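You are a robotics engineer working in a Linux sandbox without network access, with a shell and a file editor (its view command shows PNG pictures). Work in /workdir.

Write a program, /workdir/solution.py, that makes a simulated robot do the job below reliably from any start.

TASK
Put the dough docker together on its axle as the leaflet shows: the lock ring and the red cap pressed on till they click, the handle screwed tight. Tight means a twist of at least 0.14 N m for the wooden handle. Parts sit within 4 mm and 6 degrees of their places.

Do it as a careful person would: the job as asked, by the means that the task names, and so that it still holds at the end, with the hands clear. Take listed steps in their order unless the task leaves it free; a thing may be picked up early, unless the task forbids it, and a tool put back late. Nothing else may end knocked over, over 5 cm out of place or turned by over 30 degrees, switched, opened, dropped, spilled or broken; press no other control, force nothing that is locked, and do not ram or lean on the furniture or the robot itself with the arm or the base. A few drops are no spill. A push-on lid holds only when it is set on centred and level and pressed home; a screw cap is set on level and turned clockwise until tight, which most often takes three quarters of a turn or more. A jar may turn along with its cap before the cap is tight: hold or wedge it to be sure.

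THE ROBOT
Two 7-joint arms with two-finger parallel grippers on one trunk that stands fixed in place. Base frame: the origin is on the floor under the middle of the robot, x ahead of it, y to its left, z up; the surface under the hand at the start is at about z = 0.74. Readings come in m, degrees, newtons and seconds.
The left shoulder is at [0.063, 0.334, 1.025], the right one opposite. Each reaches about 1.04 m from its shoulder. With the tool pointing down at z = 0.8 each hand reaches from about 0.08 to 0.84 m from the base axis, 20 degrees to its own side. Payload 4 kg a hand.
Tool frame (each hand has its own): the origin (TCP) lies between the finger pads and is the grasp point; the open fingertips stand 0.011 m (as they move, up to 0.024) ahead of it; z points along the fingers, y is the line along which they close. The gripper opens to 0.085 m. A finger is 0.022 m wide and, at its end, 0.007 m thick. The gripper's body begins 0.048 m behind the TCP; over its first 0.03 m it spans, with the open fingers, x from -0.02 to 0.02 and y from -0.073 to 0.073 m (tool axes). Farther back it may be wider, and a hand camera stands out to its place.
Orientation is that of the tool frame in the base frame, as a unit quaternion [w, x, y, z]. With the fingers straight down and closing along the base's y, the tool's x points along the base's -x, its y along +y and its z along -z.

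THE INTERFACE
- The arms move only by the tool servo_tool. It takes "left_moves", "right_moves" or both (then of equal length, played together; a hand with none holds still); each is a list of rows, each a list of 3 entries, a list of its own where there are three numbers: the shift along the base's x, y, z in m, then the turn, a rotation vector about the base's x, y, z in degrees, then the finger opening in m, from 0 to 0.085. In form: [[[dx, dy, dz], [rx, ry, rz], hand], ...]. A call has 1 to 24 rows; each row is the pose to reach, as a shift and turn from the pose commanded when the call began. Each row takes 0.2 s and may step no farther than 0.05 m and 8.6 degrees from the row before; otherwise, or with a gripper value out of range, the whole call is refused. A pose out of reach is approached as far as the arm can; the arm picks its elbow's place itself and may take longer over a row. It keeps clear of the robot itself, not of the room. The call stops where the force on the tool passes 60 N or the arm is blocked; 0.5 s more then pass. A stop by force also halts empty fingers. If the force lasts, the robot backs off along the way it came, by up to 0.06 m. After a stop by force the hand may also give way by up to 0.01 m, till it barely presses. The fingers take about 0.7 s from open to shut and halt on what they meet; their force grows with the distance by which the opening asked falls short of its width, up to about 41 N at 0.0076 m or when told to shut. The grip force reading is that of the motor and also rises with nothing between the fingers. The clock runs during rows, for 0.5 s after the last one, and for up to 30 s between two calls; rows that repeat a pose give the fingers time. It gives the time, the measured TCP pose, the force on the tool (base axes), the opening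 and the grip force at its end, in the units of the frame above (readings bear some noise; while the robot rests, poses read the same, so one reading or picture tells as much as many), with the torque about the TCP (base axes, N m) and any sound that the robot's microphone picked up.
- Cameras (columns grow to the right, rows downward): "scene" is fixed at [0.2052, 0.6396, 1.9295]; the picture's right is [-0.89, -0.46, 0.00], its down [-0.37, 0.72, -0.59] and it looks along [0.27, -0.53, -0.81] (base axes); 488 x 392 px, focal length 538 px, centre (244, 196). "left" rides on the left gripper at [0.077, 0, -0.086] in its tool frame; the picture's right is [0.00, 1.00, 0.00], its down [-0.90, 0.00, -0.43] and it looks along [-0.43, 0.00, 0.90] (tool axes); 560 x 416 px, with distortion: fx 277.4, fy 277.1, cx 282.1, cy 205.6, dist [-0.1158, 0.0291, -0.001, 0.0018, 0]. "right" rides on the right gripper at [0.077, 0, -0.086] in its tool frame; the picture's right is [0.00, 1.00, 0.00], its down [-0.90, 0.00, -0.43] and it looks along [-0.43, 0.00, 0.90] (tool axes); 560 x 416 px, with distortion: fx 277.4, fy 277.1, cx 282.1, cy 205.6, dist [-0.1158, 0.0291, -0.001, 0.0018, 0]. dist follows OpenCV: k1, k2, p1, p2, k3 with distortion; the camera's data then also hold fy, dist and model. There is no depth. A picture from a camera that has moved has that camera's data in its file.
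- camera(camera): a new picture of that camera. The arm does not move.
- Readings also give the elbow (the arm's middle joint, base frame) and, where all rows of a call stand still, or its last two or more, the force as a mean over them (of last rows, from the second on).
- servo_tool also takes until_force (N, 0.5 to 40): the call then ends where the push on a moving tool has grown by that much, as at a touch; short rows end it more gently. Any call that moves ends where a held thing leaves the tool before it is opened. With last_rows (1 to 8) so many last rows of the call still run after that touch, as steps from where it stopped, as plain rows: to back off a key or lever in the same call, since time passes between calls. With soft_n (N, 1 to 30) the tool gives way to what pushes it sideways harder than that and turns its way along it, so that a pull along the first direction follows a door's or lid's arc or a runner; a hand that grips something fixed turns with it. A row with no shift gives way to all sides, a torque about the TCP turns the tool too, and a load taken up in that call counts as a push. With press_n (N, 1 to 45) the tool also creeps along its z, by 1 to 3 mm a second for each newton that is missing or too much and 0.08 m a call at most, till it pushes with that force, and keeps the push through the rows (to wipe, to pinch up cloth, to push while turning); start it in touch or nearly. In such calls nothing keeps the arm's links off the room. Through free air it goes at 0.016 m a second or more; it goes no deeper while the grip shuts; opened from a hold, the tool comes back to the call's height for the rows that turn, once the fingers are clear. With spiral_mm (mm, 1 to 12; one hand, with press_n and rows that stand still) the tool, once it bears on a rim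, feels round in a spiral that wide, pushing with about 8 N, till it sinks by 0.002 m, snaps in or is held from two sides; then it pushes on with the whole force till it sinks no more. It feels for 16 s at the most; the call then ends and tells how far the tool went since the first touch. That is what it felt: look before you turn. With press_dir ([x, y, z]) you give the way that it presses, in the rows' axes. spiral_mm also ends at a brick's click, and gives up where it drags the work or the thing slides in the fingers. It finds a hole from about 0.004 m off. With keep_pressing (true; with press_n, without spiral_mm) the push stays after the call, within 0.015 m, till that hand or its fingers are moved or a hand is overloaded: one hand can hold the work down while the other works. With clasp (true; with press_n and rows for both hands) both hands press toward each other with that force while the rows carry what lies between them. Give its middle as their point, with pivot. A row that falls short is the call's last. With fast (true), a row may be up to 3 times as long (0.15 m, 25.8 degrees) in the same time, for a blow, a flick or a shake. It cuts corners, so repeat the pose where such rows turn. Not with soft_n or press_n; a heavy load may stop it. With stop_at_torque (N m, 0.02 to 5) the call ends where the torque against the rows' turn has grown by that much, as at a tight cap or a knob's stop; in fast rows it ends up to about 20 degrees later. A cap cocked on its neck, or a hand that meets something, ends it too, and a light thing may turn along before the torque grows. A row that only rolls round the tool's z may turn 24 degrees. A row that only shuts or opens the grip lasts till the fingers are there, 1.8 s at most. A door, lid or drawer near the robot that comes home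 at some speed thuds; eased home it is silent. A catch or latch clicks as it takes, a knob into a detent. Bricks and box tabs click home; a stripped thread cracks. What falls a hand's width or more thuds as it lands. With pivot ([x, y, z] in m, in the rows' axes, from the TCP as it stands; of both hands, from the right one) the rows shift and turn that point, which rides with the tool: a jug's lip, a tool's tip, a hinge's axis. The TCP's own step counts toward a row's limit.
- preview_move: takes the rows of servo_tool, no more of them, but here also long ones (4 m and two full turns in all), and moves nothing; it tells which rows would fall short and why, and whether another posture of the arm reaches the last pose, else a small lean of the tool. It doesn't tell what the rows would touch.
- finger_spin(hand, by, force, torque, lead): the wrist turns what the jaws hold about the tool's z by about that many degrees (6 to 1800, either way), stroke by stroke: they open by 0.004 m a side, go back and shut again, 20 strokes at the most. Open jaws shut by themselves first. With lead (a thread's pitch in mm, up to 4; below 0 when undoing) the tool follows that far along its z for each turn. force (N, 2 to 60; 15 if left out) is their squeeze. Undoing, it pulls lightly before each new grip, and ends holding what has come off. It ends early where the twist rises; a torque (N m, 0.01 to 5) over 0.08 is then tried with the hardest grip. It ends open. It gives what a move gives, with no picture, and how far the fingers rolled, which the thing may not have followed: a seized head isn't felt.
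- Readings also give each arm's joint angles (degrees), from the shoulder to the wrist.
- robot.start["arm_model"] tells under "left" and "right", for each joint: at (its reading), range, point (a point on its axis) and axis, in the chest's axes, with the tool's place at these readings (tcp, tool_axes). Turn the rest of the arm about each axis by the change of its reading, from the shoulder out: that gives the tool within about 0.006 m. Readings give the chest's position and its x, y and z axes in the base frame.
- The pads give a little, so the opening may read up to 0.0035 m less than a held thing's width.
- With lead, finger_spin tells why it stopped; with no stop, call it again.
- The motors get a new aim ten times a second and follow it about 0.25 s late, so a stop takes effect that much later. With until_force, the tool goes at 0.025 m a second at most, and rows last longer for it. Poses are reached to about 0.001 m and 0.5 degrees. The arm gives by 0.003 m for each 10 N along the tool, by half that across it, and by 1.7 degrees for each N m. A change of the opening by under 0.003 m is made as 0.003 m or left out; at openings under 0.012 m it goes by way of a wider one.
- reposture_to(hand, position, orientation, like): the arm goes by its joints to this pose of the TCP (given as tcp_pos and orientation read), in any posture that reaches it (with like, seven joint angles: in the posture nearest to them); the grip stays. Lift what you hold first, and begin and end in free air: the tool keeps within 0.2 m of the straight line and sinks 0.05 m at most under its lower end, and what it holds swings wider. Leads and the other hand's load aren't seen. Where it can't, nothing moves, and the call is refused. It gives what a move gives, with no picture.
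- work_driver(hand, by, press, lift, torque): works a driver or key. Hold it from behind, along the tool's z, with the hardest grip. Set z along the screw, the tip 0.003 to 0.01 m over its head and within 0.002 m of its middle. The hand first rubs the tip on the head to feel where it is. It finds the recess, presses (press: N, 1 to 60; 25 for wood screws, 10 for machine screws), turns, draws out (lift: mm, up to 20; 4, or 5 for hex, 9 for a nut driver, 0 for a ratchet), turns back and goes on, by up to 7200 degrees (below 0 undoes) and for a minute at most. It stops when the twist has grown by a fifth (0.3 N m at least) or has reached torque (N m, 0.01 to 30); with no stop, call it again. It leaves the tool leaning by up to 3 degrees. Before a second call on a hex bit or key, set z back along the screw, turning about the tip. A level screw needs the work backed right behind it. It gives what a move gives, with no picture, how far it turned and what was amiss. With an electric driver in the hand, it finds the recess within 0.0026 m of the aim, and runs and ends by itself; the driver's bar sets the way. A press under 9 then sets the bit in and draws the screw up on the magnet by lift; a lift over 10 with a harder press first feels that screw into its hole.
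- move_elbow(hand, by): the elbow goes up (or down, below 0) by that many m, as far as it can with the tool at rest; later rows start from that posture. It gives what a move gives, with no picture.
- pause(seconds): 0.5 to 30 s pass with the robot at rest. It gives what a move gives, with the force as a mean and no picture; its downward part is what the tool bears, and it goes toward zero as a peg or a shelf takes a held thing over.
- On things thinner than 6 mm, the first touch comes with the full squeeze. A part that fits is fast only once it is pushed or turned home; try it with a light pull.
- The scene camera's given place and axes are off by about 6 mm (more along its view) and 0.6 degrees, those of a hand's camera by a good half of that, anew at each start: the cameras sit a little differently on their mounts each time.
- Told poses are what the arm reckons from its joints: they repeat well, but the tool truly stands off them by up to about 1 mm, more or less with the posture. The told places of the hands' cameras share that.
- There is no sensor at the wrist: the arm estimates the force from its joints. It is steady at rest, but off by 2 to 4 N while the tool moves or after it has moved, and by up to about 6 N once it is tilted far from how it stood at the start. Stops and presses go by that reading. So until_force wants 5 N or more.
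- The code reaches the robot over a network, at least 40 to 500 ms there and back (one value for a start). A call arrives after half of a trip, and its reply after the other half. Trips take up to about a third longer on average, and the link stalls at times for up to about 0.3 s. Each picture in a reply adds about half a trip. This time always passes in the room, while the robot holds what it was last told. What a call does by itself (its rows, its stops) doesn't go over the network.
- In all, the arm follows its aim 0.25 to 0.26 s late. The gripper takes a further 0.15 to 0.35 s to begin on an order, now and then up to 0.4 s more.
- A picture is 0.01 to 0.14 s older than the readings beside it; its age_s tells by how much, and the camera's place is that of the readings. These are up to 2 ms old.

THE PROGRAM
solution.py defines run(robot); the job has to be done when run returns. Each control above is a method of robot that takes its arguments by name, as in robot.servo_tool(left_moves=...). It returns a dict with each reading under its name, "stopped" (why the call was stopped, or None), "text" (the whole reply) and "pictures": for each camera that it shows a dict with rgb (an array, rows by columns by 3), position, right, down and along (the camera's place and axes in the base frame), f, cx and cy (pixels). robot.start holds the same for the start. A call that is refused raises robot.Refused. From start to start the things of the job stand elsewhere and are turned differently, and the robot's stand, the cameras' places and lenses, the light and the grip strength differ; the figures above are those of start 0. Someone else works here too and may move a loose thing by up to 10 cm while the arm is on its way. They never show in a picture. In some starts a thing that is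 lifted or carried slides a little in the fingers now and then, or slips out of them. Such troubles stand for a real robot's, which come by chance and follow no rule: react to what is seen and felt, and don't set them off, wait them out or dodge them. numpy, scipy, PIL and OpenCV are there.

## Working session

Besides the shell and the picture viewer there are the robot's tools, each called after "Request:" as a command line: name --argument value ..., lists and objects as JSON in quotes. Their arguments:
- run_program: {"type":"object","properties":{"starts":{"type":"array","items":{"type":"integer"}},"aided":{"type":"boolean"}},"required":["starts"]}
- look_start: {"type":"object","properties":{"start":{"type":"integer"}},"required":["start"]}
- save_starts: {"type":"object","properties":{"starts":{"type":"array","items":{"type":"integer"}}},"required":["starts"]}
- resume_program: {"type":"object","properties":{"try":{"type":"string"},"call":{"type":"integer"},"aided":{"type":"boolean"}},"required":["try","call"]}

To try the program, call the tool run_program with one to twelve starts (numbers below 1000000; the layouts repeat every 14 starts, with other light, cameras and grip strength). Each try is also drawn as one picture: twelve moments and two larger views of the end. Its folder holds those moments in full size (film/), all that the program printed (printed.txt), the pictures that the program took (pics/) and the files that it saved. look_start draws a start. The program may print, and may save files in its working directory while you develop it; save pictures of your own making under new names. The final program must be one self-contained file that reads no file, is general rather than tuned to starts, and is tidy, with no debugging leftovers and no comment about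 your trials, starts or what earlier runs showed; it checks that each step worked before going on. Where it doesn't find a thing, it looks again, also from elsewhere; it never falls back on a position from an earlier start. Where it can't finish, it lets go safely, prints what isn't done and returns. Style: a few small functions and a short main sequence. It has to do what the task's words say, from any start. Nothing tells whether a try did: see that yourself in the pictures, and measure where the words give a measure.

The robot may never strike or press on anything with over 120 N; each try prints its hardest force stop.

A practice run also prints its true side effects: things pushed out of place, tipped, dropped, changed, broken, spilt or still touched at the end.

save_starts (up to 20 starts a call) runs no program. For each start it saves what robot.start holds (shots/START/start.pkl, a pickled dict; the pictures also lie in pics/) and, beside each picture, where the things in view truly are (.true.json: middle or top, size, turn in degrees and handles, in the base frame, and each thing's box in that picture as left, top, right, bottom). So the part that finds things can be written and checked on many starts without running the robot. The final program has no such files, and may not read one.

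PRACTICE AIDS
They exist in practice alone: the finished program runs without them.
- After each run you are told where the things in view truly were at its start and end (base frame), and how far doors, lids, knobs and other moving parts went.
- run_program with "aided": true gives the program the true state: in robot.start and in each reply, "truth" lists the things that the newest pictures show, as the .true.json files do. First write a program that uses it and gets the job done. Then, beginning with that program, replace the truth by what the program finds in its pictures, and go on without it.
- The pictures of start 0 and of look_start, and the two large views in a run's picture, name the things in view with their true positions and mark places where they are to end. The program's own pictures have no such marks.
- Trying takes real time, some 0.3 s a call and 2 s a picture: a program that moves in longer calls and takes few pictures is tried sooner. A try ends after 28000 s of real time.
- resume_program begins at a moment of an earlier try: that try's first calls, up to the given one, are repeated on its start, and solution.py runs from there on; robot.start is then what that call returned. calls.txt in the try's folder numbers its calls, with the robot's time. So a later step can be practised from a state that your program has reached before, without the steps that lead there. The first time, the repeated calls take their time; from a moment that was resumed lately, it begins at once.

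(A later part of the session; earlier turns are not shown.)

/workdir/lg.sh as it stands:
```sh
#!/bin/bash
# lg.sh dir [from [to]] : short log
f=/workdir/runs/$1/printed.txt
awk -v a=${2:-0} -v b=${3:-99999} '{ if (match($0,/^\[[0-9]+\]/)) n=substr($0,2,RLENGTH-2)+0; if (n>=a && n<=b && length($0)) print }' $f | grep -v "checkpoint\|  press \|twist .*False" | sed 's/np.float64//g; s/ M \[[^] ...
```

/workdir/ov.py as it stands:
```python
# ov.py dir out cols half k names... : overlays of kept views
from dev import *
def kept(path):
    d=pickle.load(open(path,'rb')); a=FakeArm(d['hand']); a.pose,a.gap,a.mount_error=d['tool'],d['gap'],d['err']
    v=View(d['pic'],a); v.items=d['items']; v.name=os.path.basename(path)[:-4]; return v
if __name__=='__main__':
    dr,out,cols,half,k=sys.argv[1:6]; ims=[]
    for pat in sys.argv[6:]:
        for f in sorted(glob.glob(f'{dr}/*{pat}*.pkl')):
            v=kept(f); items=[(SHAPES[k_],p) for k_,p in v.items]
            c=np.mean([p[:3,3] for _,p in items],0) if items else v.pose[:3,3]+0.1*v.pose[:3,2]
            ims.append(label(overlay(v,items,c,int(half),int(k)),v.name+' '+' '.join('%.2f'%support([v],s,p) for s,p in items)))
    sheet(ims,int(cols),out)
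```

```bash
cd /workdir && ls runs/020_start38/film runs/020_start38/pics | head -60 | tr '\n' ' '; sed -n 28,75p runs/020_start38/calls.txt | tr '\n' ';'; W=170 ./lg.sh 020_start30 | grep -v "held\|low \|drifted" | sed 's/ q \[.*\]//'
```

```text
runs/020_start38/film: 00_0s.png 01_50s.png 02_94s.png 03_136s.png 04_198s.png 05_282s.png 06_353s.png 07_488s.png 08_673s.png 09_881s.png 10_978s.png 11_1123s.png  runs/020_start38/pics: 000_left.json 000_left.png 000_right.json 000_right.png 000_scene.json 000_scene.png 008_left.json 008_left.png 011_left.json 011_left.png 013_left.json 013_left.png 016_left.json 016_left.png 018_left.json 018_left.png 023_right.json 023_right.png 026_right.json 026_right.png 028_right.json 028_right.png 031_right.json 031_right.png 033_right.json 033_right.png 048_left.json 048_left.png 051_left.json 051_left.png 053_left.json 053_left.png 059_left.json 059_left.png 077_right.json 077_right.png 080_right.json 080_right.png 082_right.json 082_right.png 093_left.json 093_left.png 100_right.json 100_right.png 102_right.json 28 64.3 s reposture_to;29 88.9 s preview_move;30 94.5 s servo_tool;31 96.9 s servo_tool;32 100.3 s servo_tool;33 101.7 s servo_tool;34 106.5 s servo_tool;35 109.3 s servo_tool;36 109.4 s camera;37 112.5 s servo_tool;38 112.6 s camera;39 114.7 s servo_tool;40 114.8 s camera;41 115.6 s preview_move;42 117.4 s preview_move;43 122.2 s servo_tool;44 123.1 s servo_tool;45 123.2 s camera;46 124.2 s preview_move;47 127.0 s servo_tool;48 129.0 s servo_tool;49 130.2 s servo_tool;50 130.4 s preview_move;51 135.3 s servo_tool;52 136.1 s servo_tool;53 137.3 s servo_tool;54 138.7 s servo_tool;55 140.1 s servo_tool;56 141.5 s servo_tool;57 146.0 s servo_tool;58 147.8 s reposture_to;59 151.6 s servo_tool;60 151.7 s camera;61 153.8 s servo_tool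;62 153.9 s camera;63 156.0 s servo_tool;64 156.1 s camera;65 157.4 s preview_move;66 158.0 s preview_move;67 158.9 s preview_move;68 159.1 s preview_move;69 163.1 s servo_tool;70 166.2 s reposture_to;71 171.5 s servo_tool;72 173.1 s servo_tool;73 173.2 s camera;74 174.5 s servo_tool;75 176.1 s servo_tool;[28] calibrated 45 0.09 [3. -1.1 4.8 -0. -0.1 -0.1 -0.1 3.4 -1.5 -0. -0.1 0.2]
[28] loose [('collar', [0.559, 0.09, 0.756], 0, (0.92)), ('cap', [0.614, 0.063, 0.761], 0, (0.92)), ('collar', [0.505, 0.119, 0.757], 37, (0.91)), ('spacer', [0.849, -0.1
[29] clearing core [0.7549 0.0617 0.8045]
[33] confirm core [-0.9 0.4 0. ] [0. -0. -1.4] [0.5]
[37] picked core l z 0.8444 err [-0.1 0. 0.1] att [-84. 47. 0.] F [-1.1, 1.8, 0.0] gap 0.0161 
[42] put down 0.3 l z 0.8444 err [0. -0. 1.3] att [-37. 47. 0.] F [-0.4, 0.6, 2.8] gap 0.0161 
[52] loose [('core', [0.577, -0.054, 0.804], 0, (0.78))]
[54] clearing handle [0.7082 -0.0151 0.764 ]
[59] confirm handle [-0.9 -0.9 0. ] [-0. 0. 0.1] [0.87 0.76]
[63] picked handle r z 0.7728 err [-0.1 -0.1 0. ] att [35. 22. 0.] F [0.0, 1.6, -0.7] gap 0.0768 
[68] put down 0.3 r z 0.7729 err [0.4 -0.1 1.3] att [-74. 22. -0.] F [-0.7, -1.2, 4.4] gap 0.0768 
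[76] loose [('handle', [0.585, -0.18, 0.764], 90, (0.8))]
[85] confirm collar [-0.9 -0.3 -0. ] [0. 0. -1.4] [0.92]
[89] picked collar l z 0.7804 err [0.4 -0.1 0.5] att [-31. 22. -0.] F [-0.3, -0.2, 0.3] gap 0.0196 
[91] sight tip [0.6885 0.0779] [0.6 -1.1] 15.0 0.79
[91] SETBACK
Setback: the collar has slipped in the fingers.
[96] put down 1.7 l z 0.7825 err [1. -0.1 2.7] att [-15. -4. -0.] F [-1.7, -0.2, 3.8] gap 0.0196 
[104] loose [('collar', [0.563, 0.196, 0.756], 0, (0.88)), ('collar', [0.506, 0.118, 0.756], 0, (0.86))]
[109] confirm collar [-0.1 0. -0. ] [0. 0. 0.3] [0.91]
[113] picked collar l z 0.7796 err [0. -0.2 -0.3] att [-16. 22. 0.] F [-0.3, 0.3, 0.7] gap 0.0192 
[115] sight tip [0.6886 0.078 ] [0.1 0.1] 15.0 0.85
[118] offer (0, 0) depth 6.7 off [-0.1 -0.3] l z 0.9817 err [-0.1 -0.2 -0.6] att [-22. 22. -0.] F [-0.7, -0.3, -0.1] gap 0.0192 
[122] inspect collar 2.2 0.71 [0.2 0.2] others [(7, 0.68)] | est-true [0.8 -0.7 1.9] tilt 0 z [0.827, 0.835]
[125] confirm core [0. 0.3 -0. ] [0. -0. -0.4] [0.56]
[129] picked core l z 0.8484 err [-0.7 -0. 0.6] att [-36. 22. 0.] F [-0.7, 0.2, 0.0] gap 0.0161 
[132] sight tip [0.6885 0.0778] [-0.1 -0.2] 45.0 0.69
[135] offer (0, 0) depth 7.2 off [0.3 0.1] l z 1.0498 err [0.4 0. 0.3] att [-22. 23. 0.] F [-0.2, 1.0, -0.2] gap 0.0161 
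[140] inspect core -0.7 0.73 [0.2 -0.2] others [(25, 0.37), (36, 0.31)] | est-true [0.7 -0.4 -1.2] tilt 0 z [0.835, 0.94]
[143] confirm wheel [-0.3 -0.6 0. ] [-0. 0. -0.] [0.89]
[147] picked wheel l z 0.7766 err [-0.5 -0.5 0.6] att [5. 22. -0.] F [-0.6, -0.4, 0.7] gap 0.0559 
[150] sight post [0.6886 0.0777] [0.1 -0.1] 68.2 0.69
[153] offer (0, 0) depth 7.9 off [-0.2 -0.2] l z 0.9565 err [-0.1 -0.3 0.3] att [8. 22. 0.] F [-0.3, -0.6, 0.9] gap 0.0559 
[157] inspect wheel 1.7 0.87 [-0.3 0.8] others [(20, 0.33), (22, 0.32)] | est-true [0.3 0.5 1.7] tilt 0 z [0.84, 0.85]
[160] confirm spacer [-1.7 -0.2 0. ] [0. 0. 0.7] [0.92]
[164] picked spacer l z 0.7792 err [0.3 0.2 0.9] att [-77. 37. 0.] F [-0.7, 1.0, -0.1] gap 0.0319 
[167] sight post [0.6891 0.0769] [0.6 -0.8] 67.8 0.7
[170] offer (0, 0) depth 6.9 off [-0.1 0.6] l z 0.9604 err [-0.1 0.5 0.4] att [-22. 37. 0.] F [-0.6, 0.1, 0.3] gap 0.0319 
[174] inspect spacer -3.4 0.94 [0. 0.6] others [] | est-true [1.2 -1.5 -3.4] tilt 0 z [0.85, 0.86]
[177] confirm wheel [-0.5 -0.4 0. ] [0. 0. 0.] [0.85]
[181] picked wheel l z 0.7768 err [0.1 -0.2 0.8] att [-5. 22. 0.] F [-0.3, 0.2, -0.1] gap 0.0544 
[184] sight post [0.688 0.078] [-1.1 1.1] 158.8 0.8
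[187] offer (0, 0) depth 7.1 off [-0.1 -0.4] l z 0.9576 err [-0.1 -0.4 0.8] att [-66. 22. 0.] F [-0.3, 0.4, 0.2] gap 0.0544 
[191] inspect wheel 0.2 0.83 [-0.4 -0.1] others [] | est-true [0.6 -0.1 0.2] tilt 0 z [0.86, 0.87]
[195] confirm spacer [-1. -0.5 0. ] [-0. -0. 1.4] [0.85]
[199] picked spacer r z 0.7796 err [-0. 0.2 0.3] att [20. 27. -0.] F [0.1, 1.0, 0.6] gap 0.0319 
[202] sight post [0.6883 0.0779] [0.2 -0.1] -111.6 0.83
[205] offer (0, 0) depth 6.0 off [-0.1 0.1] r z 0.9612 err [-0.1 0.2 0.2] att [69. 26. -0.] F [-1.0, 0.2, -1.2] gap 0.0319 
[209] inspect spacer -1.5 0.94 [-0.1 -0.1] others [(13, 0.42)] | est-true [0.2 -0.2 -1.5] tilt 0 z [0.87, 0.88]
[213] confirm wheel [-0.7 -0.4 0. ] [0. 0. 0.] [0.83]
[217] picked wheel l z 0.7769 err [0.4 0.6 0.9] att [8. 22. -0.] F [-1.1, 0.2, 1.0] gap 0.0544 
[220] sight post [0.6879 0.0778] [-0.3 -0.2] -20.7 0.76
[223] offer (0, 0) depth 7.0 off [-0.1 0.1] l z 0.9576 err [-0.1 0.1 0.4] att [-36. 22. -0.] F [-0.4, -0.1, 1.1] gap 0.0544 
[227] inspect wheel 1.7 0.89 [-0.3 0.1] others [] | est-true [-0.4 -0.1 1.7] tilt 0 z [0.88, 0.89]
[231] confirm spacer [-0.7 -0.4 0. ] [-0. -0. 0.8] [0.84]
[235] picked spacer r z 0.7796 err [0.1 -0.1 0.3] att [15. 27. 0.] F [1.0, -0.1, 1.2] gap 0.0319 
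[238] sight post [0.6876 0.0775] [-0.4 -0.2] 67.4 0.88
[241] offer (0, 0) depth 6.5 off [-0.3 0.2] r z 0.9607 err [-0.3 0.1 0.5] att [-2. 27. 0.] F [1.3, 1.1, -0.5] gap 0.0319 
[245] inspect spacer -0.7 0.94 [-0.3 0.3] others [] | est-true [0.2 -0.2 -0.7] tilt 0 z [0.89, 0.9]
[249] confirm wheel [-0.6 -0.7 0. ] [0. 0. 0.1] [0.82]
[253] picked wheel l z 0.7765 err [0.4 0. 0.5] att [4. 22. 0.] F [-0.3, 0.0, 0.9] gap 0.0559 
[255] sight post [0.6882 0.0776] [0.7 0. ] 68.5 0.77
[258] offer (0, 0) depth 7.5 off [0.7 0. ] l z 0.9568 err [0.7 -0. 0.6] att [-22. 22. 0.] F [0.2, -0.1, -0.1] gap 0.0559 
[262] inspect wheel 1.4 0.87 [-0.3 0.4] others [] | est-true [-0.1 0. 2.4] tilt 0 z [0.899, 0.909]
[266] confirm spacer [-0.8 -0. 0. ] [-0. -0. -1.5] [0.59]
[270] picked spacer r z 0.7717 err [-0.1 0.7 0.1] att [2. 62. 0.] F [0.3, 0.8, 1.5] gap 0.0316 
[275] put down -1.6 r z 0.7836 err [-0.3 0.6 -0.6] att [100. 62. 0.] F [0.6, -0.9, -1.3] gap 0.0316 
[286] loose [('spacer', [0.712, -0.223, 0.757], 0, (0.79))]
[289] confirm spacer [-0.4 0.4 0. ] [-0. 0. 0.8] [0.85]
[293] picked spacer r z 0.7791 err [-0.2 -0.3 -0.2] att [6. 27. 0.] F [-1.0, 0.0, -0.4] gap 0.0316 
[295] sight post [0.688 0.0772] [-0.2 -0.4] 68.3 0.93
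[298] offer (0, 0) depth 7.7 off [0.4 -0.1] r z 0.9591 err [0.5 -0. -0.4] att [29. 27. 0.] F [0.7, 1.5, -0.1] gap 0.0316 
[302] inspect spacer -0.3 0.96 [-0.1 0.1] others [] | est-true [-0.1 -0.6 0.7] tilt 0 z [0.909, 0.919]
[306] confirm wheel [-0.3 0.1 0. ] [0. 0. -0.] [0.82]
[310] picked wheel l z 0.7762 err [0.6 0.1 0.3] att [95. 17. -0.] F [0.0, 0.1, 1.1] gap 0.0559 
[312] RESYNC l z 1.0022 err [1.4 -0.1 0.6] att [-53. 37. 0.] F [0.1, 0.5, -0.6] gap 0.0559 
[314] sight post [0.6876 0.078 ] [-0.4 0.8] 67.0 0.59
[317] offer (0, 0) depth 7.5 off [-0.8 0.4] l z 0.9581 err [-0.6 0.3 -0. ] att [-54. 37. -0.] F [0.6, 1.7, -0.6] gap 0.0559 
[321] inspect wheel 0.9 0.88 [-0.6 0.6] others [] | est-true [0. -0.4 1.9] tilt 0 z [0.919, 0.929]
[323] RESYNC l z 0.8490 err [-0.5 1.5 0.7] att [17. 22. -0.] F [0.0, -1.0, -0.7] gap 0.0548 
[325] confirm lock ring [-0.6 -0.9 0. ] [0. -0. -4.3] [0.49]
[329] picked lock ring l z 0.7783 err [-0.5 -1. 0. ] att [13. 22. -0.] F [0.4, -0.5, 2.4] gap 0.0384 
[330] RESYNC l z 1.0009 err [-0.9 -1.8 -1.1] att [-33. 22. -0.] F [0.1, 0.6, -0.8] gap 0.0384 
[332] sight post [0.6875 0.0782] [-0.1 0.2] 66.9 0.95
[335] offer (0, 0) depth 7.0 off [0.4 0.7] l z 0.9590 err [0.4 0.6 -0.2] att [-37. 22. 0.] F [0.1, 0.1, -0.3] gap 0.0384 
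[339] inspect lock ring 3.1 0.71 [-0.2 -0.2] others [] | est-true [-0.6 0. 1.6] tilt 0 z [0.932, 0.941]
[341] touch 1.2 l z 0.9664 err [1.2 0.3 1.2] att [-22. 8. 0.] F [0.1, -1.0, 2.8] gap 0.0252 
[352] confirm collar [-0.3 0.1 0. ] [-0. 0. 0.4] [0.93]
[356] picked collar l z 0.7800 err [0.7 1.1 0.1] att [-30. 22. 0.] F [-0.3, 1.0, 1.3] gap 0.0199 
[358] sight tip [0.6882 0.0777] [0.7 -0.5] 66.9 0.67
[358] SETBACK
Setback: the collar has slipped in the fingers.
[363] put down -0.9 l z 0.7842 err [0.7 0.5 0.1] att [-21. 1. -0.] F [-0.8, 0.3, 0.6] gap 0.0199 
[371] loose [('collar', [0.544, 0.141, 0.756], 0, (0.89))]
[376] confirm collar [0.1 -0.4 -0. ] [0. 0. 3.] [0.92]
[380] picked collar l z 0.7794 err [-0. -0.5 -0.5] att [-19. 22. 0.] F [-0.2, 0.4, 0.1] gap 0.0192 
[382] sight tip [0.6882 0.0779] [-0. 0.2] 111.9 0.74
[382] SETBACK
Setback: the collar has slipped in the fingers.
[387] put down -1.3 l z 0.7847 err [-0.3 0.4 -0.3] att [-21. 4. 0.] F [0.5, 0.2, -0.6] gap 0.0192 
[395] loose [('collar', [0.544, 0.142, 0.756], 0, (0.88))]
[400] confirm collar [-0.4 -0.1 -0. ] [0. 0. -0.2] [0.94]
[404] picked collar l z 0.7798 err [0.3 -0.1 -0.1] att [-23. 22. 0.] F [0.5, -0.2, 0.3] gap 0.0192 
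[406] sight tip [0.6881 0.078 ] [-0.1 0.1] 141.9 0.74
[406] SETBACK
Setback: the collar has slipped in the fingers.
[411] put down -1.2 l z 0.7849 err [-0.1 -0. -0.2] att [-21. 4. -0.] F [0.5, -0.1, 0.0] gap 0.0192 
[419] loose [('collar', [0.544, 0.143, 0.756], 0, (0.9))]
[424] confirm collar [-0.4 0.1 -0. ] [0. -0. 0.5] [0.92]
[428] picked collar l z 0.7807 err [1. -0.1 0.8] att [-23. 22. -0.] F [-0.4, -0.3, 0.1] gap 0.0192 
[430] sight tip [0.6883 0.0778] [0.2 -0.3] -98.1 0.69
[433] offer (0, 0) depth 6.5 off [0.6 0.4] l z 0.9932 err [0.6 0.5 0.8] att [-22. 13. -0.] F [0.6, 0.6, -0.1] gap 0.0192 
[437] inspect collar 0.3 0.01 [0. -0.] others [] | est-true [0.3 -1.3 113. ] tilt 0 z [0.827, 0.835]
[439] inspect collar 0.6 0.01 [0. 0.] others [] | est-true [0.3 -1.2 113.3] tilt 0 z [0.827, 0.835]
[441] inspect collar 0.3 0.01 [0. 0.] others [] | est-true [0.3 -1.2 113. ] tilt 0 z [0.827, 0.835]
[446] confirm handle [-0.3 -0.7 0. ] [-0. 0. 0.] [0.87 0.7 ]
[450] picked handle r z 0.7821 err [0.4 0.2 0.1] att [15. 27. 0.] F [-0.7, -0.2, -0.5] gap 0.024 
[455] put down 0.1 r z 0.8212 err [-0.6 -0.2 1.1] att [106. -63. 0.] F [-1.9, -0.7, 5.2] gap 0.024 
[464] loose [('handle', [0.583, -0.179, 0.79], 0, (0.82))]
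[469] confirm handle [-0.1 0.3 0. ] [0. 0. -0.3] [0.79]
[473] picked handle r z 0.8153 err [0.2 0.3 0.3] att [16. 27. -0.] F [-0.7, 1.0, 1.2] gap 0.024 
[475] sight tip [0.6874 0.0775] [-0.9 -0.3] -83.1 0.65
[478] offer (0, 0) depth -6.9 off [-1.5 0.2] r z 1.0171 err [-1.4 0.2 1.5] att [33. 37. 0.] F [-2.7, -0.3, 2.3] gap 0.024 stopped in row 5
[480] RESYNC r z 1.0267 err [-0.3 0.4 1.6] att [33. 38. 0.] F [-0.8, -0.1, -1.7] gap 0.024 
[482] sight tip [0.6877 0.0776] [0.3 0.1] -83.1 0.62
[485] offer (0, 0) depth -3.4 off [0.2 -0.3] r z 1.0235 err [0.1 -0.2 -0.1] att [33. 38. -1.] F [-1.3, -0.7, 1.3] gap 0.024 stopped in row
[488] sight tip [0.6879 0.0787] [0.3 1.1] -68.1 0.65
[491] offer (0.9, 0) depth -3.6 off [1.1 0.1] r z 1.0237 err [0.3 -0.3 -0. ] att [33. 38. -1.] F [-0.2, 1.8, 1.1] gap 0.024 stopped in row
[494] sight tip [0.687 0.0777] [-0.9 -1. ] 81.9 0.61
[497] offer (-0.9, 0) depth -3.2 off [-0.1 -0.8] r z 1.0233 err [0.4 -0.3 0.1] att [33. 38. -0.] F [-1.1, 1.2, 0.5] gap 0.024 stopped in r
[500] sight tip [0.6878 0.0779] [0.8 0.2] 141.9 0.6
[503] offer (0, 0.9) depth -3.4 off [-0.3 0.5] r z 1.0235 err [0.2 -0.2 -0. ] att [33. 38. -0.] F [0.2, 0.4, 0.9] gap 0.024 stopped in row
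[506] sight tip [0.6877 0.0778] [-0.1 -0.1] -158.1 0.56
[509] offer (0, -0.9) depth -3.4 off [1.2 -1.1] r z 1.0235 err [0.6 -0.4 -0. ] att [33. 38. -0.] F [-1.3, 0.4, -0.5] gap 0.024 stopped in 
[512] sight tip [0.6887 0.0789] [1. 1.1] -98.1 0.59
[515] offer (1.7, 0) depth -3.6 off [1.5 0.5] r z 1.0237 err [-0. -0.6 -0. ] att [33. 38. -0.] F [0.9, 0.6, -0.3] gap 0.024 stopped in row
[518] sight tip [0.6877 0.0792] [-1. 0.3] -83.1 0.57
[521] offer (-1.7, 0) depth -3.3 off [-0.9 -1.1] r z 1.0234 err [0.5 -0.2 -0.1] att [33. 38. 0.] F [1.0, -0.5, 1.4] gap 0.024 stopped in r
[522] SETBACK
Setback: the handle would not go on.
[527] put down 3.7 r z 0.8148 err [0.5 -0.7 0. ] att [34. 38. -0.] F [0.1, 0.1, -0.1] gap 0.024 stopped in row 4 (right hand): the force 
[535] loose [('handle', [0.556, -0.001, 0.79], 0, (0.82))]
[539] confirm handle [-0. -0.4 0. ] [-0. 0. 1.] [0.87]
[543] picked handle r z 0.8149 err [0.1 -1. -0.1] att [34. 27. -0.] F [0.7, 0.9, 0.0] gap 0.024 
[545] sight tip [0.6883 0.0782] [0.6 -0.9] -83.1 0.73
[548] offer (0, 0) depth -0.3 off [0.8 0. ] r z 1.0237 err [0.5 -0.1 -0. ] att [33. 27. -0.] F [-1.5, 0.4, -0.4] gap 0.024 stopped in row 
[551] sight tip [0.6883 0.0779] [-0. -0.4] -23.1 0.69
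[554] offer (0, 0) depth -0.3 off [0.7 0.2] r z 1.0237 err [0.6 0.1 -0. ] att [33. 27. -0.] F [0.0, 2.0, 0.2] gap 0.024 stopped in row 7 (
[557] sight tip [0.6871 0.0778] [-1.2 -0. ] 36.9 0.69
[560] offer (0.9, 0) depth -4.7 off [1.8 0.6] r z 1.0238 err [1. 0.2 0.1] att [33. 38. 1.] F [0.7, -0.2, -0.5] gap 0.024 stopped in row 5
[563] sight tip [0.6863 0.0773] [-0.7 -0.5] 96.9 0.59
[566] offer (-0.9, 0) depth -3.5 off [-0.1 -0.8] r z 1.0238 err [0.6 -0.3 0.1] att [33. 27. 0.] F [-2.0, 0.9, 0.8] gap 0.024 stopped in ro
[568] RESYNC r z 1.0363 err [1. -1.3 1. ] att [33. 27. 1.] F [1.1, 0.9, 1.6] gap 0.024 
[570] sight tip [0.6872 0.0779] [0.9 0.6] 156.9 0.65
[573] offer (0, 0.9) depth -3.4 off [-0.7 2. ] r z 1.0238 err [-0.3 1.2 -0.1] att [33. 27. 1.] F [-0.2, 0.4, 0.3] gap 0.024 stopped in row 
[576] sight tip [0.6882 0.0781] [1. 0.2] -98.1 0.62
[579] offer (0, -0.9) depth -6.4 off [-1.6 -0.5] r z 1.0163 err [-2. 0.3 0.7] att [33. 37. 1.] F [-1.1, 0.6, 2.2] gap 0.024 stopped in row
[582] sight tip [0.6872 0.0775] [-1. -0.5] -23.1 0.59
[585] offer (1.7, 0) depth -2.0 off [1.4 2.4] r z 1.0231 err [-0. 1.5 0.1] att [33. 37. 1.] F [-0.4, 1.0, 0.4] gap 0.024 stopped in row 7 
[588] sight tip [0.6881 0.0786] [0.8 1. ] 6.9 0.64
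[591] offer (-1.7, 0) depth -1.6 off [-1.4 -0.1] r z 1.0227 err [0. 0.9 -0. ] att [33. 37. 1.] F [0.0, 0.5, 1.0] gap 0.024 stopped in row 
[592] SETBACK
Setback: the handle would not go on.
[597] put down 1.7 r z 0.8138 err [0. 0.8 0. ] att [34. 37. 1.] F [1.5, 0.4, 0.2] gap 0.024 stopped in row 4 (right hand): the force on t
[605] loose [('handle', [0.554, 0.001, 0.79], 0, (0.83))]
[608] RESYNC r z 0.8849 err [-0.9 1.4 -0.1] att [34. 27. -0.] F [-0.1, 1.6, -0.6] gap 0.0396 
[610] confirm handle [-0.3 -0.1 0. ] [-0. 0. 0.8] [0.84]
[614] picked handle r z 0.8151 err [0.4 -0.4 0.1] att [35. 27. -0.] F [-0.3, 1.7, 0.0] gap 0.024 
[616] sight tip [0.6878 0.0778] [-0.3 -0.7] 66.9 0.7
[619] offer (0, 0) depth -3.9 off [1.4 -0.2] r z 1.0237 err [1.2 -0.3 0.1] att [33. 38. -1.] F [-0.3, 2.0, 1.0] gap 0.024 stopped in row 
[622] sight tip [0.688 0.0781] [0.3 0.3] 81.9 0.63
[625] offer (0, 0) depth 4.6 off [0.1 -0.5] r z 1.0168 err [0.1 -0.6 2.4] att [33. 28. -0.] F [-0.5, 0.4, 3.6] gap 0.024 
[627] started 0.9563 r z 1.0166 err [-0.2 -0.7 6.5] att [-12. 28. -0.] F [-0.1, 0.0, 5.0] gap 0.024 
[629] RESYNC r z 1.0539 err [0.6 -0.6 2.9] att [33. 35. -0.] F [-0.3, 0.7, 0.3] gap 0.0376 
[631] inspect handle 6.1 0.79 [0.3 0.1] others [] | est-true [0.3 -0.7 1.6] tilt 0 z [0.954, 1.031]
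[634] inspect handle 0.2 0.77 [0.6 -0.4] others [(6, 0.72)] | est-true [0.6 -1.2 -4.3] tilt 0 z [0.954, 1.031]
[707] twist 0.62 0.024 True 0.5
[711] confirm cap [-1. -0.3 0. ] [-0. 0. -0.7] [0.94]
[715] picked cap l z 0.7814 err [-0.1 0.3 -0. ] att [-48. 27. -0.] F [-0.2, 1.1, 0.4] gap 0.0216 
[718] sight handle [0.6877 0.0784] [-0.4 0.3] 31.2 0.71
[721] offer (0, 0) depth 7.0 off [-0.1 0.1] l z 1.0485 err [-0.2 -0. 0.6] att [-22. 27. 0.] F [0.3, 0.9, 0.9] gap 0.0216 
[725] inspect cap 0.8 0.73 [-0.1 0.2] others [] | est-true [0.6 -0.4 0.3] tilt 0 z [1.019, 1.036]
[727] touch 1.0 l z 1.0612 err [-0.1 -0. 1. ] att [-22. 11. 0.] F [-1.6, -1.3, 1.4] gap 0.0 
The docker is put together.
real 3510 s
```

```bash
cd /workdir && for r in 020_start30 020_start32 020_start28; do echo $r; W=150 ./lg.sh $r | grep "held \(collar\|handle\|cap\|core\|lock\)" | head -34 | sed 's/| est-true//'; done; W=150 ./lg.sh 020_start32 | grep "Setback\|offer\|twist" | sed 's/ q \[.*\]//; s/ z .*//' | tr '\n' ';'; W=150 ./lg.sh 020_start28 | grep "Setback\|offer\|twist\|calib" | sed 's/ q \[.*\]//; s/ z .*//' | tr '\n' ';'
```

```text
020_start30
[91] held collar [-0. -0.6 -0. ] [-0. 0. -0.1] 0.71  [0.2 -0.6 0.2] tilt 0 z [0.976, 0.984]
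[91] held collar [-2.3 -0.4 -3.6] [0.2 -25.7 1. ] 0.83  [-1.8 0.4 -3.4] tilt 0 z [0.976, 0.984]
[115] held collar [-0.1 -0.2 0. ] [-0. -0. 0.] 0.71  [0. -0.8 -0.1] tilt 0 z [0.976, 0.984]
[115] held collar [-2.9 -0.1 -5. ] [0.3 -24.2 2.2] 0.81  [-2.5 0.3 -5.1] tilt 0 z [0.976, 0.984]
[132] held core [-0.9 0. -0. ] [0. 0.8 1.4] 0.53  [-0.1 -0.1 0.7] tilt 0 z [0.976, 1.081]
[132] held core [-0.3 0. 2.4] [-0. 1.4 0.8] 0.56  [0.4 -0.4 3.2] tilt 0 z [0.976, 1.081]
[332] held lock ring [0.2 -0.1 0. ] [-0. 0. 3.9] 0.88  [0.4 -0.8 -0.1] tilt 0 z [0.976, 0.985]
[332] held lock ring [0.3 -0.1 0.3] [-0. -0.3 3.8] 0.88  [0.4 -0.9 0.3] tilt 0 z [0.976, 0.985]
[358] held collar [-0.3 -0.7 0. ] [-0. -0. -0.] 0.71  [-0.2 -0.9 -0.6] tilt 0 z [0.977, 0.985]
[358] held collar [-3.8 -0.2 -7.8] [0.3 -20.6 1.9] 0.86  [-3.3 0.9 -8.3] tilt 0 z [0.977, 0.985]
[382] held collar [-0.4 -0.2 -0. ] [-0. 0. -0.] 0.7  [0.2 -0.8 -0.2] tilt 0 z [0.976, 0.984]
[382] held collar [-4.3 0.3 -8.9] [-0.1 -18. -0.2] 0.85  [-3.3 1. -9.1] tilt 0 z [0.976, 0.984]
[406] held collar [-0.4 -0.2 -0. ] [-0. 0. -0.] 0.7  [0.1 -0.4 -0.2] tilt 0 z [0.976, 0.984]
[406] held collar [-4. 0. -8.4] [0.1 -17.8 0.8] 0.84  [-3.2 1.2 -8.6] tilt 0 z [0.976, 0.984]
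[430] held collar [-0.5 -0.3 0. ] [-0. -0. 0.] 0.71  [-0.7 -0.6 0.2] tilt 0 z [0.976, 0.984]
[430] held collar [-5. -0.1 -11.2] [-0. -9. -0.2] 0.85  [-4.8 1.3 -11. ] tilt 0 z [0.976, 0.984]
[475] held handle [0.5 0.2 0. ] [0. -0.5 -0. ] 0.59  [1.1 0.9 1.2] tilt 0 z [0.976, 1.053]
[475] held handle [-1.3 -0. 12.1] [0. 10.9 -0.2] 0.76  [-0.3 -0.2 13.3] tilt 0 z [0.976, 1.053]
[482] held handle [0.7 -0. -0. ] [0. 0. -0.3] 0.52  [-1.7 -1.4 12.1] tilt 7 z [0.962, 1.042]
[482] held handle [-0.3 -0.2 -10. ] [-0. 0. -0.2] 0.86  [-2.4 -2.1 2.1] tilt 7 z [0.962, 1.042]
[488] held handle [-0.2 -0.2 -0. ] [0. 0. 0.7] 0.92  [-2.3 -2.2 2.5] tilt 7 z [0.972, 1.052]
[488] held handle [-0.1 -0.1 -0.9] [0. -0.3 0.5] 0.93  [-2.2 -2. 1.7] tilt 7 z [0.972, 1.052]
[494] held handle [0.2 -0. -0. ] [-0. 0. 0.1] 0.89  [-2.7 -1.5 2.6] tilt 7 z [0.972, 1.052]
[494] held handle [0.3 0. -1. ] [-0. -0.1 -0.2] 0.9  [-2.6 -1.4 1.6] tilt 7 z [0.972, 1.052]
[500] held handle [-0.2 -0.1 -0. ] [0. 0. -0.2] 0.9  [-1.6 -1.9 2. ] tilt 7 z [0.973, 1.052]
[500] held handle [-2.8 0.2 0.3] [-0.1 5.3 -0.2] 0.93  [-4. -3.1 2.3] tilt 7 z [0.973, 1.052]
[506] held handle [0. -0.2 -0. ] [0. 0. 0.1] 0.91  [-1.5 -2. 1.8] tilt 7 z [0.972, 1.051]
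[506] held handle [-0. -0.2 -0.6] [0. 0.2 -0.1] 0.92  [-1.5 -2. 1.1] tilt 7 z [0.972, 1.051]
[512] held handle [0.3 -0.2 -0. ] [0. 0. -0.1] 0.9  [-1.3 -1.6 1.7] tilt 7 z [0.973, 1.052]
[512] held handle [3.2 -0.2 -0.1] [-0. -6. -0.3] 0.91  [1.1 -0. 1.6] tilt 7 z [0.973, 1.052]
[518] held handle [-0.3 -0.2 -0. ] [0. -0. -0.2] 0.92  [-1.5 -2.3 2.4] tilt 7 z [0.972, 1.052]
[518] held handle [3.1 0.9 -0.9] [0. -7.8 0.3] 0.95  [0.8 0.5 1.5] tilt 7 z [0.972, 1.052]
[545] held handle [-0.2 1. -0. ] [0. -0.1 -11. ] 0.68  [-0.3 1.2 -0.1] tilt 0 z [0.976, 1.053]
[545] held handle [-0.8 0.6 -6.6] [0. -2.1 -1.5] 0.73  [-0.6 0.6 -6.7] tilt 0 z [0.976, 1.053]
020_start32
[67] held collar [-0.9 -1. -0. ] [0. 0.1 0.1] 0.81  [-1.2 -1.6 -0.3] tilt 0 z [0.976, 0.984]
[67] held collar [-1. -1. -0.1] [-0. 5.8 -1.2] 0.88  [-1.2 -1.6 -0.4] tilt 0 z [0.976, 0.984]
[85] held core [0. -0.7 -0. ] [-0. 0.4 -0.5] 0.6  [-0.2 -0.7 0.7] tilt 0 z [0.976, 1.081]
[85] held core [0.3 -0.7 1.3] [-0. 0.7 -0.3] 0.62  [0.1 -0.8 2.1] tilt 0 z [0.976, 1.081]
[265] held lock ring [0.2 -0.9 0. ] [0. -0. 1.7] 0.82  [-0.3 0. 0.5] tilt 0 z [0.975, 0.984]
[265] held lock ring [0.3 -0.9 0.4] [0.2 -0.5 1.6] 0.83  [-0.2 0. 0.9] tilt 0 z [0.975, 0.984]
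[289] held collar [0.2 -1.3 -0. ] [-0. 0. 0.1] 0.75  [-0.6 -1.3 0.1] tilt 0 z [0.976, 0.984]
[289] held collar [-1.3 -1.1 -3.7] [0.1 10.8 -0.9] 0.9  [-1.9 -1.8 -3.6] tilt 0 z [0.976, 0.984]
[344] held handle [1.8 -0. -0. ] [0. -0.2 0.3] 0.53  [1.4 -0.6 4.8] tilt 1 z [0.971, 1.049]
[344] held handle [0.5 1.2 -7.1] [0. 3.1 3.5] 0.59  [0.9 1.1 -2.4] tilt 1 z [0.971, 1.049]
[350] held handle [-0. -0.5 0. ] [0. 0. -0.] 0.52  [1.1 -1.1 4.6] tilt 1 z [0.971, 1.049]
[350] held handle [-1.8 0.7 -2.2] [-0. 2.2 -1.1] 0.54  [0.1 0.8 2.4] tilt 1 z [0.971, 1.049]
[357] held handle [3.8 0.5 0. ] [0. -1.1 0.7] 0.72  [3.3 -2.7 -2.4] tilt 9 z [0.987, 1.067]
[357] held handle [1.1 0.6 5.7] [-0. -6.3 0.1] 0.91  [1. -1.4 3.3] tilt 9 z [0.987, 1.067]
[364] held handle [0.1 -0.3 -0. ] [0. 0.6 -1.2] 0.62  [1.2 -1. 1.7] tilt 1 z [0.974, 1.051]
[364] held handle [0. -0.4 -0.4] [-0. 1. 0.3] 0.65  [1.1 -1.1 1.3] tilt 1 z [0.974, 1.051]
[471] held cap [0.2 -0.1 0. ] [0. -0.1 0. ] 0.96  [-1. -1.1 -0.5] tilt 0 z [1.042, 1.059]
[471] held cap [-1.1 -0.1 -3.1] [-0. -7.9 -0.4] 0.98  [-2.1 -1.7 -3.6] tilt 0 z [1.042, 1.059]
020_start28
[84] held collar [-0.2 -0.4 -0. ] [0. 0. -0.] 0.7  [-0.1 -1. 0. ] tilt 0 z [0.976, 0.984]
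[84] held collar [-3.9 -0.4 -9.2] [-0.1 -18.2 -1.2] 0.82  [-3.6 -2.2 -9.2] tilt 0 z [0.976, 0.984]
[108] held collar [0.1 -0. -0. ] [-0. 0. 0.] 0.69  [-0.4 -0.1 -0.7] tilt 0 z [0.976, 0.984]
[108] held collar [-2.7 0.3 -5.6] [-0.4 -24.1 -2.7] 0.91  [-3.1 -0.7 -6.3] tilt 0 z [0.976, 0.984]
[132] held collar [-0.5 -0.1 -0. ] [-0. 0. 0.] 0.76  [-0.1 -0.5 -0.9] tilt 0 z [0.976, 0.985]
[132] held collar [-4.5 0. -9.7] [-0. -17.4 -0.5] 0.84  [-3.9 -1.7 -10.6] tilt 0 z [0.976, 0.985]
[148] held core [0.2 0.3 -0. ] [0. 0.3 0.5] 0.49  [-0.5 0.3 -0. ] tilt 0 z [0.976, 1.081]
[148] held core [0.6 -0. 2.8] [-0. 1.3 1.7] 0.49  [-0. 0.2 2.8] tilt 0 z [0.976, 1.081]
[351] held lock ring [0.5 -0.1 0. ] [0. -0.2 -5.7] 0.79  [-1. 0.6 0.4] tilt 0 z [0.976, 0.985]
[351] held lock ring [0.9 -0. 1.1] [-0.1 -2.5 -5.6] 0.83  [-0.6 0.5 1.5] tilt 0 z [0.976, 0.985]
[70] offer (0, 0) depth 7.6 off [-0.3 -0.1] r;[88] offer (0, 0) depth 6.3 off [-0.5 0.3] l;[106] offer (0, 0) depth 7.8 off [-0.1 0.2] l;[124] offer (0, 0) depth 7.6 off [-0.1 -0.5] r;[142] offer (0, 0) depth 7.4 off [-0. -0.] l;[160] offer (0, 0) depth 7.5 off [0.1 0.4] r;[178] offer (0, 0) depth 7.2 off [-0.2 -0.3] l;[196] offer (0, 0) depth 7.4 off [0.4 0.2] r;[215] offer (0, 0) depth 6.5 off [0.1 -0.1] l;[233] offer (0, 0) depth 6.4 off [0.3 -0.2] r;[251] offer (0, 0) depth 6.9 off [0.2 -0.1] l;[268] offer (0, 0) depth 6.6 off [0.1 -0. ] l;[292] offer (0, 0) depth 7.7 off [-0.3 -0.3] r;Setback: the fingers missed the handle.;[347] offer (0, 0) depth 2.5 off [-0.9 0. ] l;[353] offer (0, 0) depth 2.5 off [-0.6 -0. ] l;[360] offer (0.9, 0) depth -2.0 off [0.7 0.7] l;[367] offer (-0.9, 0) depth 5.5 off [-1.1 0.1] l;[459] twist 0.79 0.024 True 0.2;[474] offer (0, 0) depth 6.7 off [-0.1 -0.5] r;[28] calibrated 50 0.1 [-0.5 0.8 2.7 0.1 0.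 -0.1 0.9 1.7 5.8 -0.4 -0.3 0.1];Setback: the collar has slipped in the fingers.;Setback: the collar has slipped in the fingers.;[135] offer (0, 0) depth 7.8 off [0.3 0.1] r;[151] offer (0, 0) depth 7.7 off [-0.3 0.3] r;[169] offer (0, 0) depth 7.0 off [-0.2 0.1] l;Setback: the fingers missed the spacer.;[202] offer (0, 0) depth 6.2 off [-0.1 0.1] r;[220] offer (0, 0) depth 6.8 off [0.4 -0.3] l;[237] offer (0, 0) depth 7.0 off [0.2 0.5] r;[255] offer (0, 0) depth 7.1 off [0.4 -0.1] l;[273] offer (0, 0) depth 6.9 off [-0.2 1. ] r;[291] offer (0, 0) depth 7.3 off [-0.2 -0.3] l;[308] offer (0, 0) depth 6.7 off [-0. 0.4] r;[326] offer (0, 0) depth 1.9 off [0.5 -0.5] l;[332] offer (0, 0) depth 2.0 off [0.5 -1.2] l;[338] offer (0.9, 0) depth 6.8 off [0.9 0.2] l;[354] offer (0, 0) depth 7.3 off [-0.3 -0.3] l;Setback: the collar is not where it was.;
```

```bash
cd /workdir && python3 ov.py runs/020_start30 a 3 75 3 0091_sight 0115_sight 0430_sight 0475_sight 0545_sight 0132_sight
```

```text
(no output)
```

View /workdir/v/a.png

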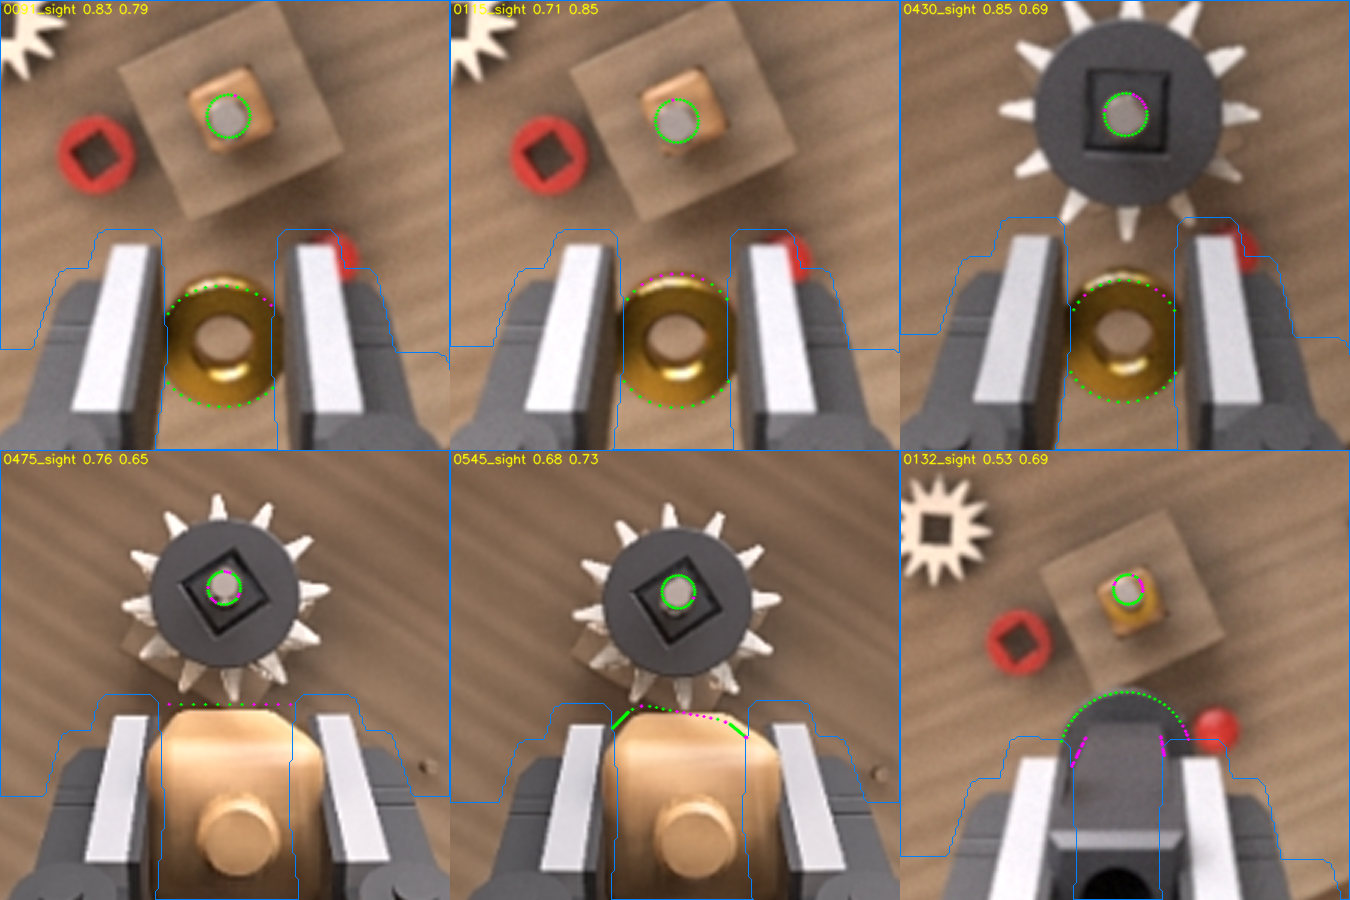

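```bash
cd /workdir && W=230 ./lg.sh 020_start32 296 372 | sed 's/| est-true//'; W=230 ./lg.sh 020_start28 318 342 | sed 's/| est-true//'; python3 - <<'EOF'
import cv2,numpy as np,glob
fs=sorted(glob.glob('runs/020_start38/pics/*.png'))
print([f.split('/')[-1] for f in fs[12:24]])
ims=[cv2.imread(f'runs/020_start38/film/{n}.png') for n in ('01_50s','02_94s','03_136s','04_198s')]
print(ims[0].shape)
ims=[cv2.resize(i,(488,392)) for i in ims]
cv2.imwrite('v/a.png',np.vstack([np.hstack(ims[:2]),np.hstack(ims[2:])]))
EOF
```

```text
[296] inspect collar 1.3 0.71 [-0.5 0.2] others [(10, 0.33)]  [-0.6 -1.8 1. ] tilt 0 z [0.94, 0.948]
[299] confirm handle [-0.9 -0.7 0. ] [0. 0. -0.2] [0.71 0.54]
[303] picked handle r z 0.7834 err [-0. -0.7 1.5] att [44. 27. -0.] F [1.4, -1.0, 1.6] gap 0.0116 q [41, 42, -2, 109, 18, 2, -16] 
[303] SETBACK
Setback: the fingers missed the handle.
[312] loose [('cap', [0.475, -0.011, 0.761], 0, (0.94)), ('handle', [0.526, 0.147, 0.764], 90, (0.76))]
[314] drifted l z 1.0796 err [-0.3 0.3 -0.4] att [19. 4. 0.] F [1.3, 0.3, 0.3] gap 0.0405 q [22, 26, 65, 80, -25, 84, 23] 
[317] confirm handle [0.3 -0.8 0. ] [-0. -0. -0.1] [0.87 0.68]
[321] picked handle l z 0.7818 err [0.1 -0.1 -0.2] att [18. 27. -0.] F [-0.6, 0.5, 1.6] gap 0.024 q [53, 41, 21, 119, 51, 11, -105] 
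[326] put down 0.3 l z 0.8215 err [0.1 -0. 1.3] att [69. -63. -0.] F [-0.3, 1.2, 2.8] gap 0.024 q [-22, 68, -24, 74, -32, 77, -45] 
[335] loose [('handle', [0.529, 0.153, 0.79], 0, (0.85))]
[338] confirm handle [-0.4 0.1 -0. ] [-0. 0. -0.3] [0.9]
[342] picked handle l z 0.8155 err [-0.2 0.5 -0. ] att [-22. 22. -0.] F [-0.3, 1.4, 1.1] gap 0.024 q [17, 33, -4, 118, 9, 7, -7] 
[344] held handle [1.8 -0. -0. ] [0. -0.2 0.3] 0.53  [1.4 -0.6 4.8] tilt 1 z [0.971, 1.049]
[344] held handle [0.5 1.2 -7.1] [0. 3.1 3.5] 0.59  [0.9 1.1 -2.4] tilt 1 z [0.971, 1.049]
[344] sight tip [0.6542 0.0054] [-0.7 1.4] 164.9 0.91
[347] offer (0, 0) depth 2.5 off [-0.9 0. ] l z 1.0217 err [-0.9 0. -0.1] att [-29. 22. -0.] F [0.2, 1.1, 1.2] gap 0.024 q [24, 36, -10, 64, 8, 58, -4] stopped in row 7 (left hand): the force on the tool changed by as much 
[350] held handle [-0. -0.5 0. ] [0. 0. -0.] 0.52  [1.1 -1.1 4.6] tilt 1 z [0.971, 1.049]
[350] held handle [-1.8 0.7 -2.2] [-0. 2.2 -1.1] 0.54  [0.1 0.8 2.4] tilt 1 z [0.971, 1.049]
[350] sight tip [0.6535 0.0051] [-0.7 -0.3] -150.1 0.95
[353] offer (0, 0) depth 2.5 off [-0.6 -0. ] l z 1.0217 err [-0.6 -0. 0. ] att [-29. 22. -0.] F [-0.6, 0.9, 0.7] gap 0.024 q [24, 36, -10, 65, 7, 58, -4] stopped in row 7 (left hand): the force on the tool changed by as much 
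[355] RESYNC l z 1.0590 err [-0. -1. 19.8] att [-29. 23. 0.] F [-2.6, 4.0, 22.9] gap 0.024 q [23, 29, -10, 71, 7, 58, -4] 
[357] held handle [3.8 0.5 0. ] [0. -1.1 0.7] 0.72  [3.3 -2.7 -2.4] tilt 9 z [0.987, 1.067]
[357] held handle [1.1 0.6 5.7] [-0. -6.3 0.1] 0.91  [1. -1.4 3.3] tilt 9 z [0.987, 1.067]
[357] sight tip [0.6491 -0.0019] [-4.4 -7. ] -135.1 0.51
[360] offer (0.9, 0) depth -2.0 off [0.7 0.7] l z 1.0214 err [0.2 1. -4.6] att [-29. 15. 0.] F [0.9, 1.6, -0.8] gap 0.024 q [25, 42, -9, 52, 7, 72, -3] stopped in row 5 (left hand): the force on the tool changed by as much 
[362] RESYNC l z 1.0294 err [-0.2 1.6 -4.9] att [-29. 14. 0.] F [-0.1, 1.6, -0.3] gap 0.024 q [24, 36, -10, 62, 7, 69, -4] 
[364] held handle [0.1 -0.3 -0. ] [0. 0.6 -1.2] 0.62  [1.2 -1. 1.7] tilt 1 z [0.974, 1.051]
[364] held handle [0. -0.4 -0.4] [-0. 1. 0.3] 0.65  [1.1 -1.1 1.3] tilt 1 z [0.974, 1.051]
[364] sight tip [0.6545 0.0052] [5.3 7.1] -90.1 0.9
[367] offer (-0.9, 0) depth 5.5 off [-1.1 0.1] l z 1.0138 err [-0.1 -0.3 0.5] att [-29. 16. -0.] F [-0.6, 1.2, 3.0] gap 0.024 q [24, 41, -9, 55, 7, 69, -3] 
[368] low 0.9555 l z 1.0138 err [0.3 -0.6 0.8] att [-29. 16. -0.] F [-0.3, 1.1, 0.9] gap 0.024 q [24, 41, -9, 55, 7, 69, -3] stopped in row 2 (left hand): the force on the tool changed by as much 
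[369] started 0.9552 l z 1.0135 err [0. -0.4 4.5] att [-74. 16. -0.] F [0.5, 2.1, 2.9] gap 0.024 q [14, 48, -23, 44, 6, 79, 44] 
[372] inspect handle 4.0 0.77 [-0. -0.2] others []  [-0.6 0. -0.5] tilt 0 z [0.954, 1.031]
[320] picked wheel l z 0.7752 err [0.4 -0.1 0.4] att [-3. 12. -0.] F [-0.7, 0.4, 0.4] gap 0.0548 q [9, 70, 5, 38, -5, 61, -3] 
[323] held wheel [0.6 -0.2 0. ] [-0. -0.1 0.2] 0.93  [-0.8 -0.5 1.4] tilt 0 z [0.974, 0.985]
[323] held wheel [0.6 -0.2 0.7] [-0. -1. 0.2] 0.94  [-0.7 -0.5 2. ] tilt 0 z [0.974, 0.985]
[323] sight post [0.6541 -0.1044] [-2.3 -0. ] 105.9 0.67
[326] offer (0, 0) depth 1.9 off [0.5 -0.5] l z 0.9590 err [0.5 -0.5 0.1] att [4. 37. 0.] F [-0.8, 0.3, 0.9] gap 0.0548 q [58, 47, 22, 64, 15, 48, -58] stopped in row 7 (left hand): the force on the tool changed by as much 
[329] held wheel [-0. -0.1 0. ] [-0. 0.1 -0.1] 0.92  [-0.7 -0.1 0.6] tilt 0 z [0.975, 0.986]
[329] held wheel [-0.1 -0.1 1. ] [0. 0.5 -0.1] 0.95  [-0.7 -0.1 1.6] tilt 0 z [0.975, 0.986]
[329] sight post [0.6538 -0.1044] [-0.3 0. ] 106.1 0.69
[332] offer (0, 0) depth 2.0 off [0.5 -1.2] l z 0.9589 err [0.5 -1.1 4.5] att [4. 37. -0.] F [-0.2, -0.1, 5.4] gap 0.0548 q [58, 47, 22, 64, 16, 47, -59] 
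[335] held wheel [-0.1 0.2 0. ] [-0. 0.1 0.1] 0.93  [-0.2 -0.2 0.2] tilt 0 z [0.975, 0.986]
[335] held wheel [-0.1 0.2 0.6] [-0. 0.3 0.1] 0.94  [-0.2 -0.2 0.8] tilt 0 z [0.975, 0.986]
[335] sight post [0.6533 -0.1047] [-0.5 -0.3] 106.4 0.68
[338] offer (0.9, 0) depth 6.8 off [0.9 0.2] l z 0.9541 err [0.1 0.2 0.3] att [4. 37. 0.] F [0.2, 0.7, 1.0] gap 0.0548 q [58, 48, 22, 64, 16, 47, -60] 
[339] low 0.9200 l z 0.9409 err [-0.2 -0.1 0.2] att [4. 37. 0.] F [-0.1, 0.5, 1.5] gap 0.0548 q [59, 48, 22, 66, 16, 45, -60] 
[342] inspect wheel 3.1 0.9 [1.6 1.2] others []  [-2.1 1.6 4.1] tilt 0 z [0.919, 0.929]
['033_right.png', '048_left.png', '051_left.png', '053_left.png', '059_left.png', '077_right.png', '080_right.png', '082_right.png', '093_left.png', '100_right.png', '102_right.png', '104_right.png']
(400, 640, 3)
```

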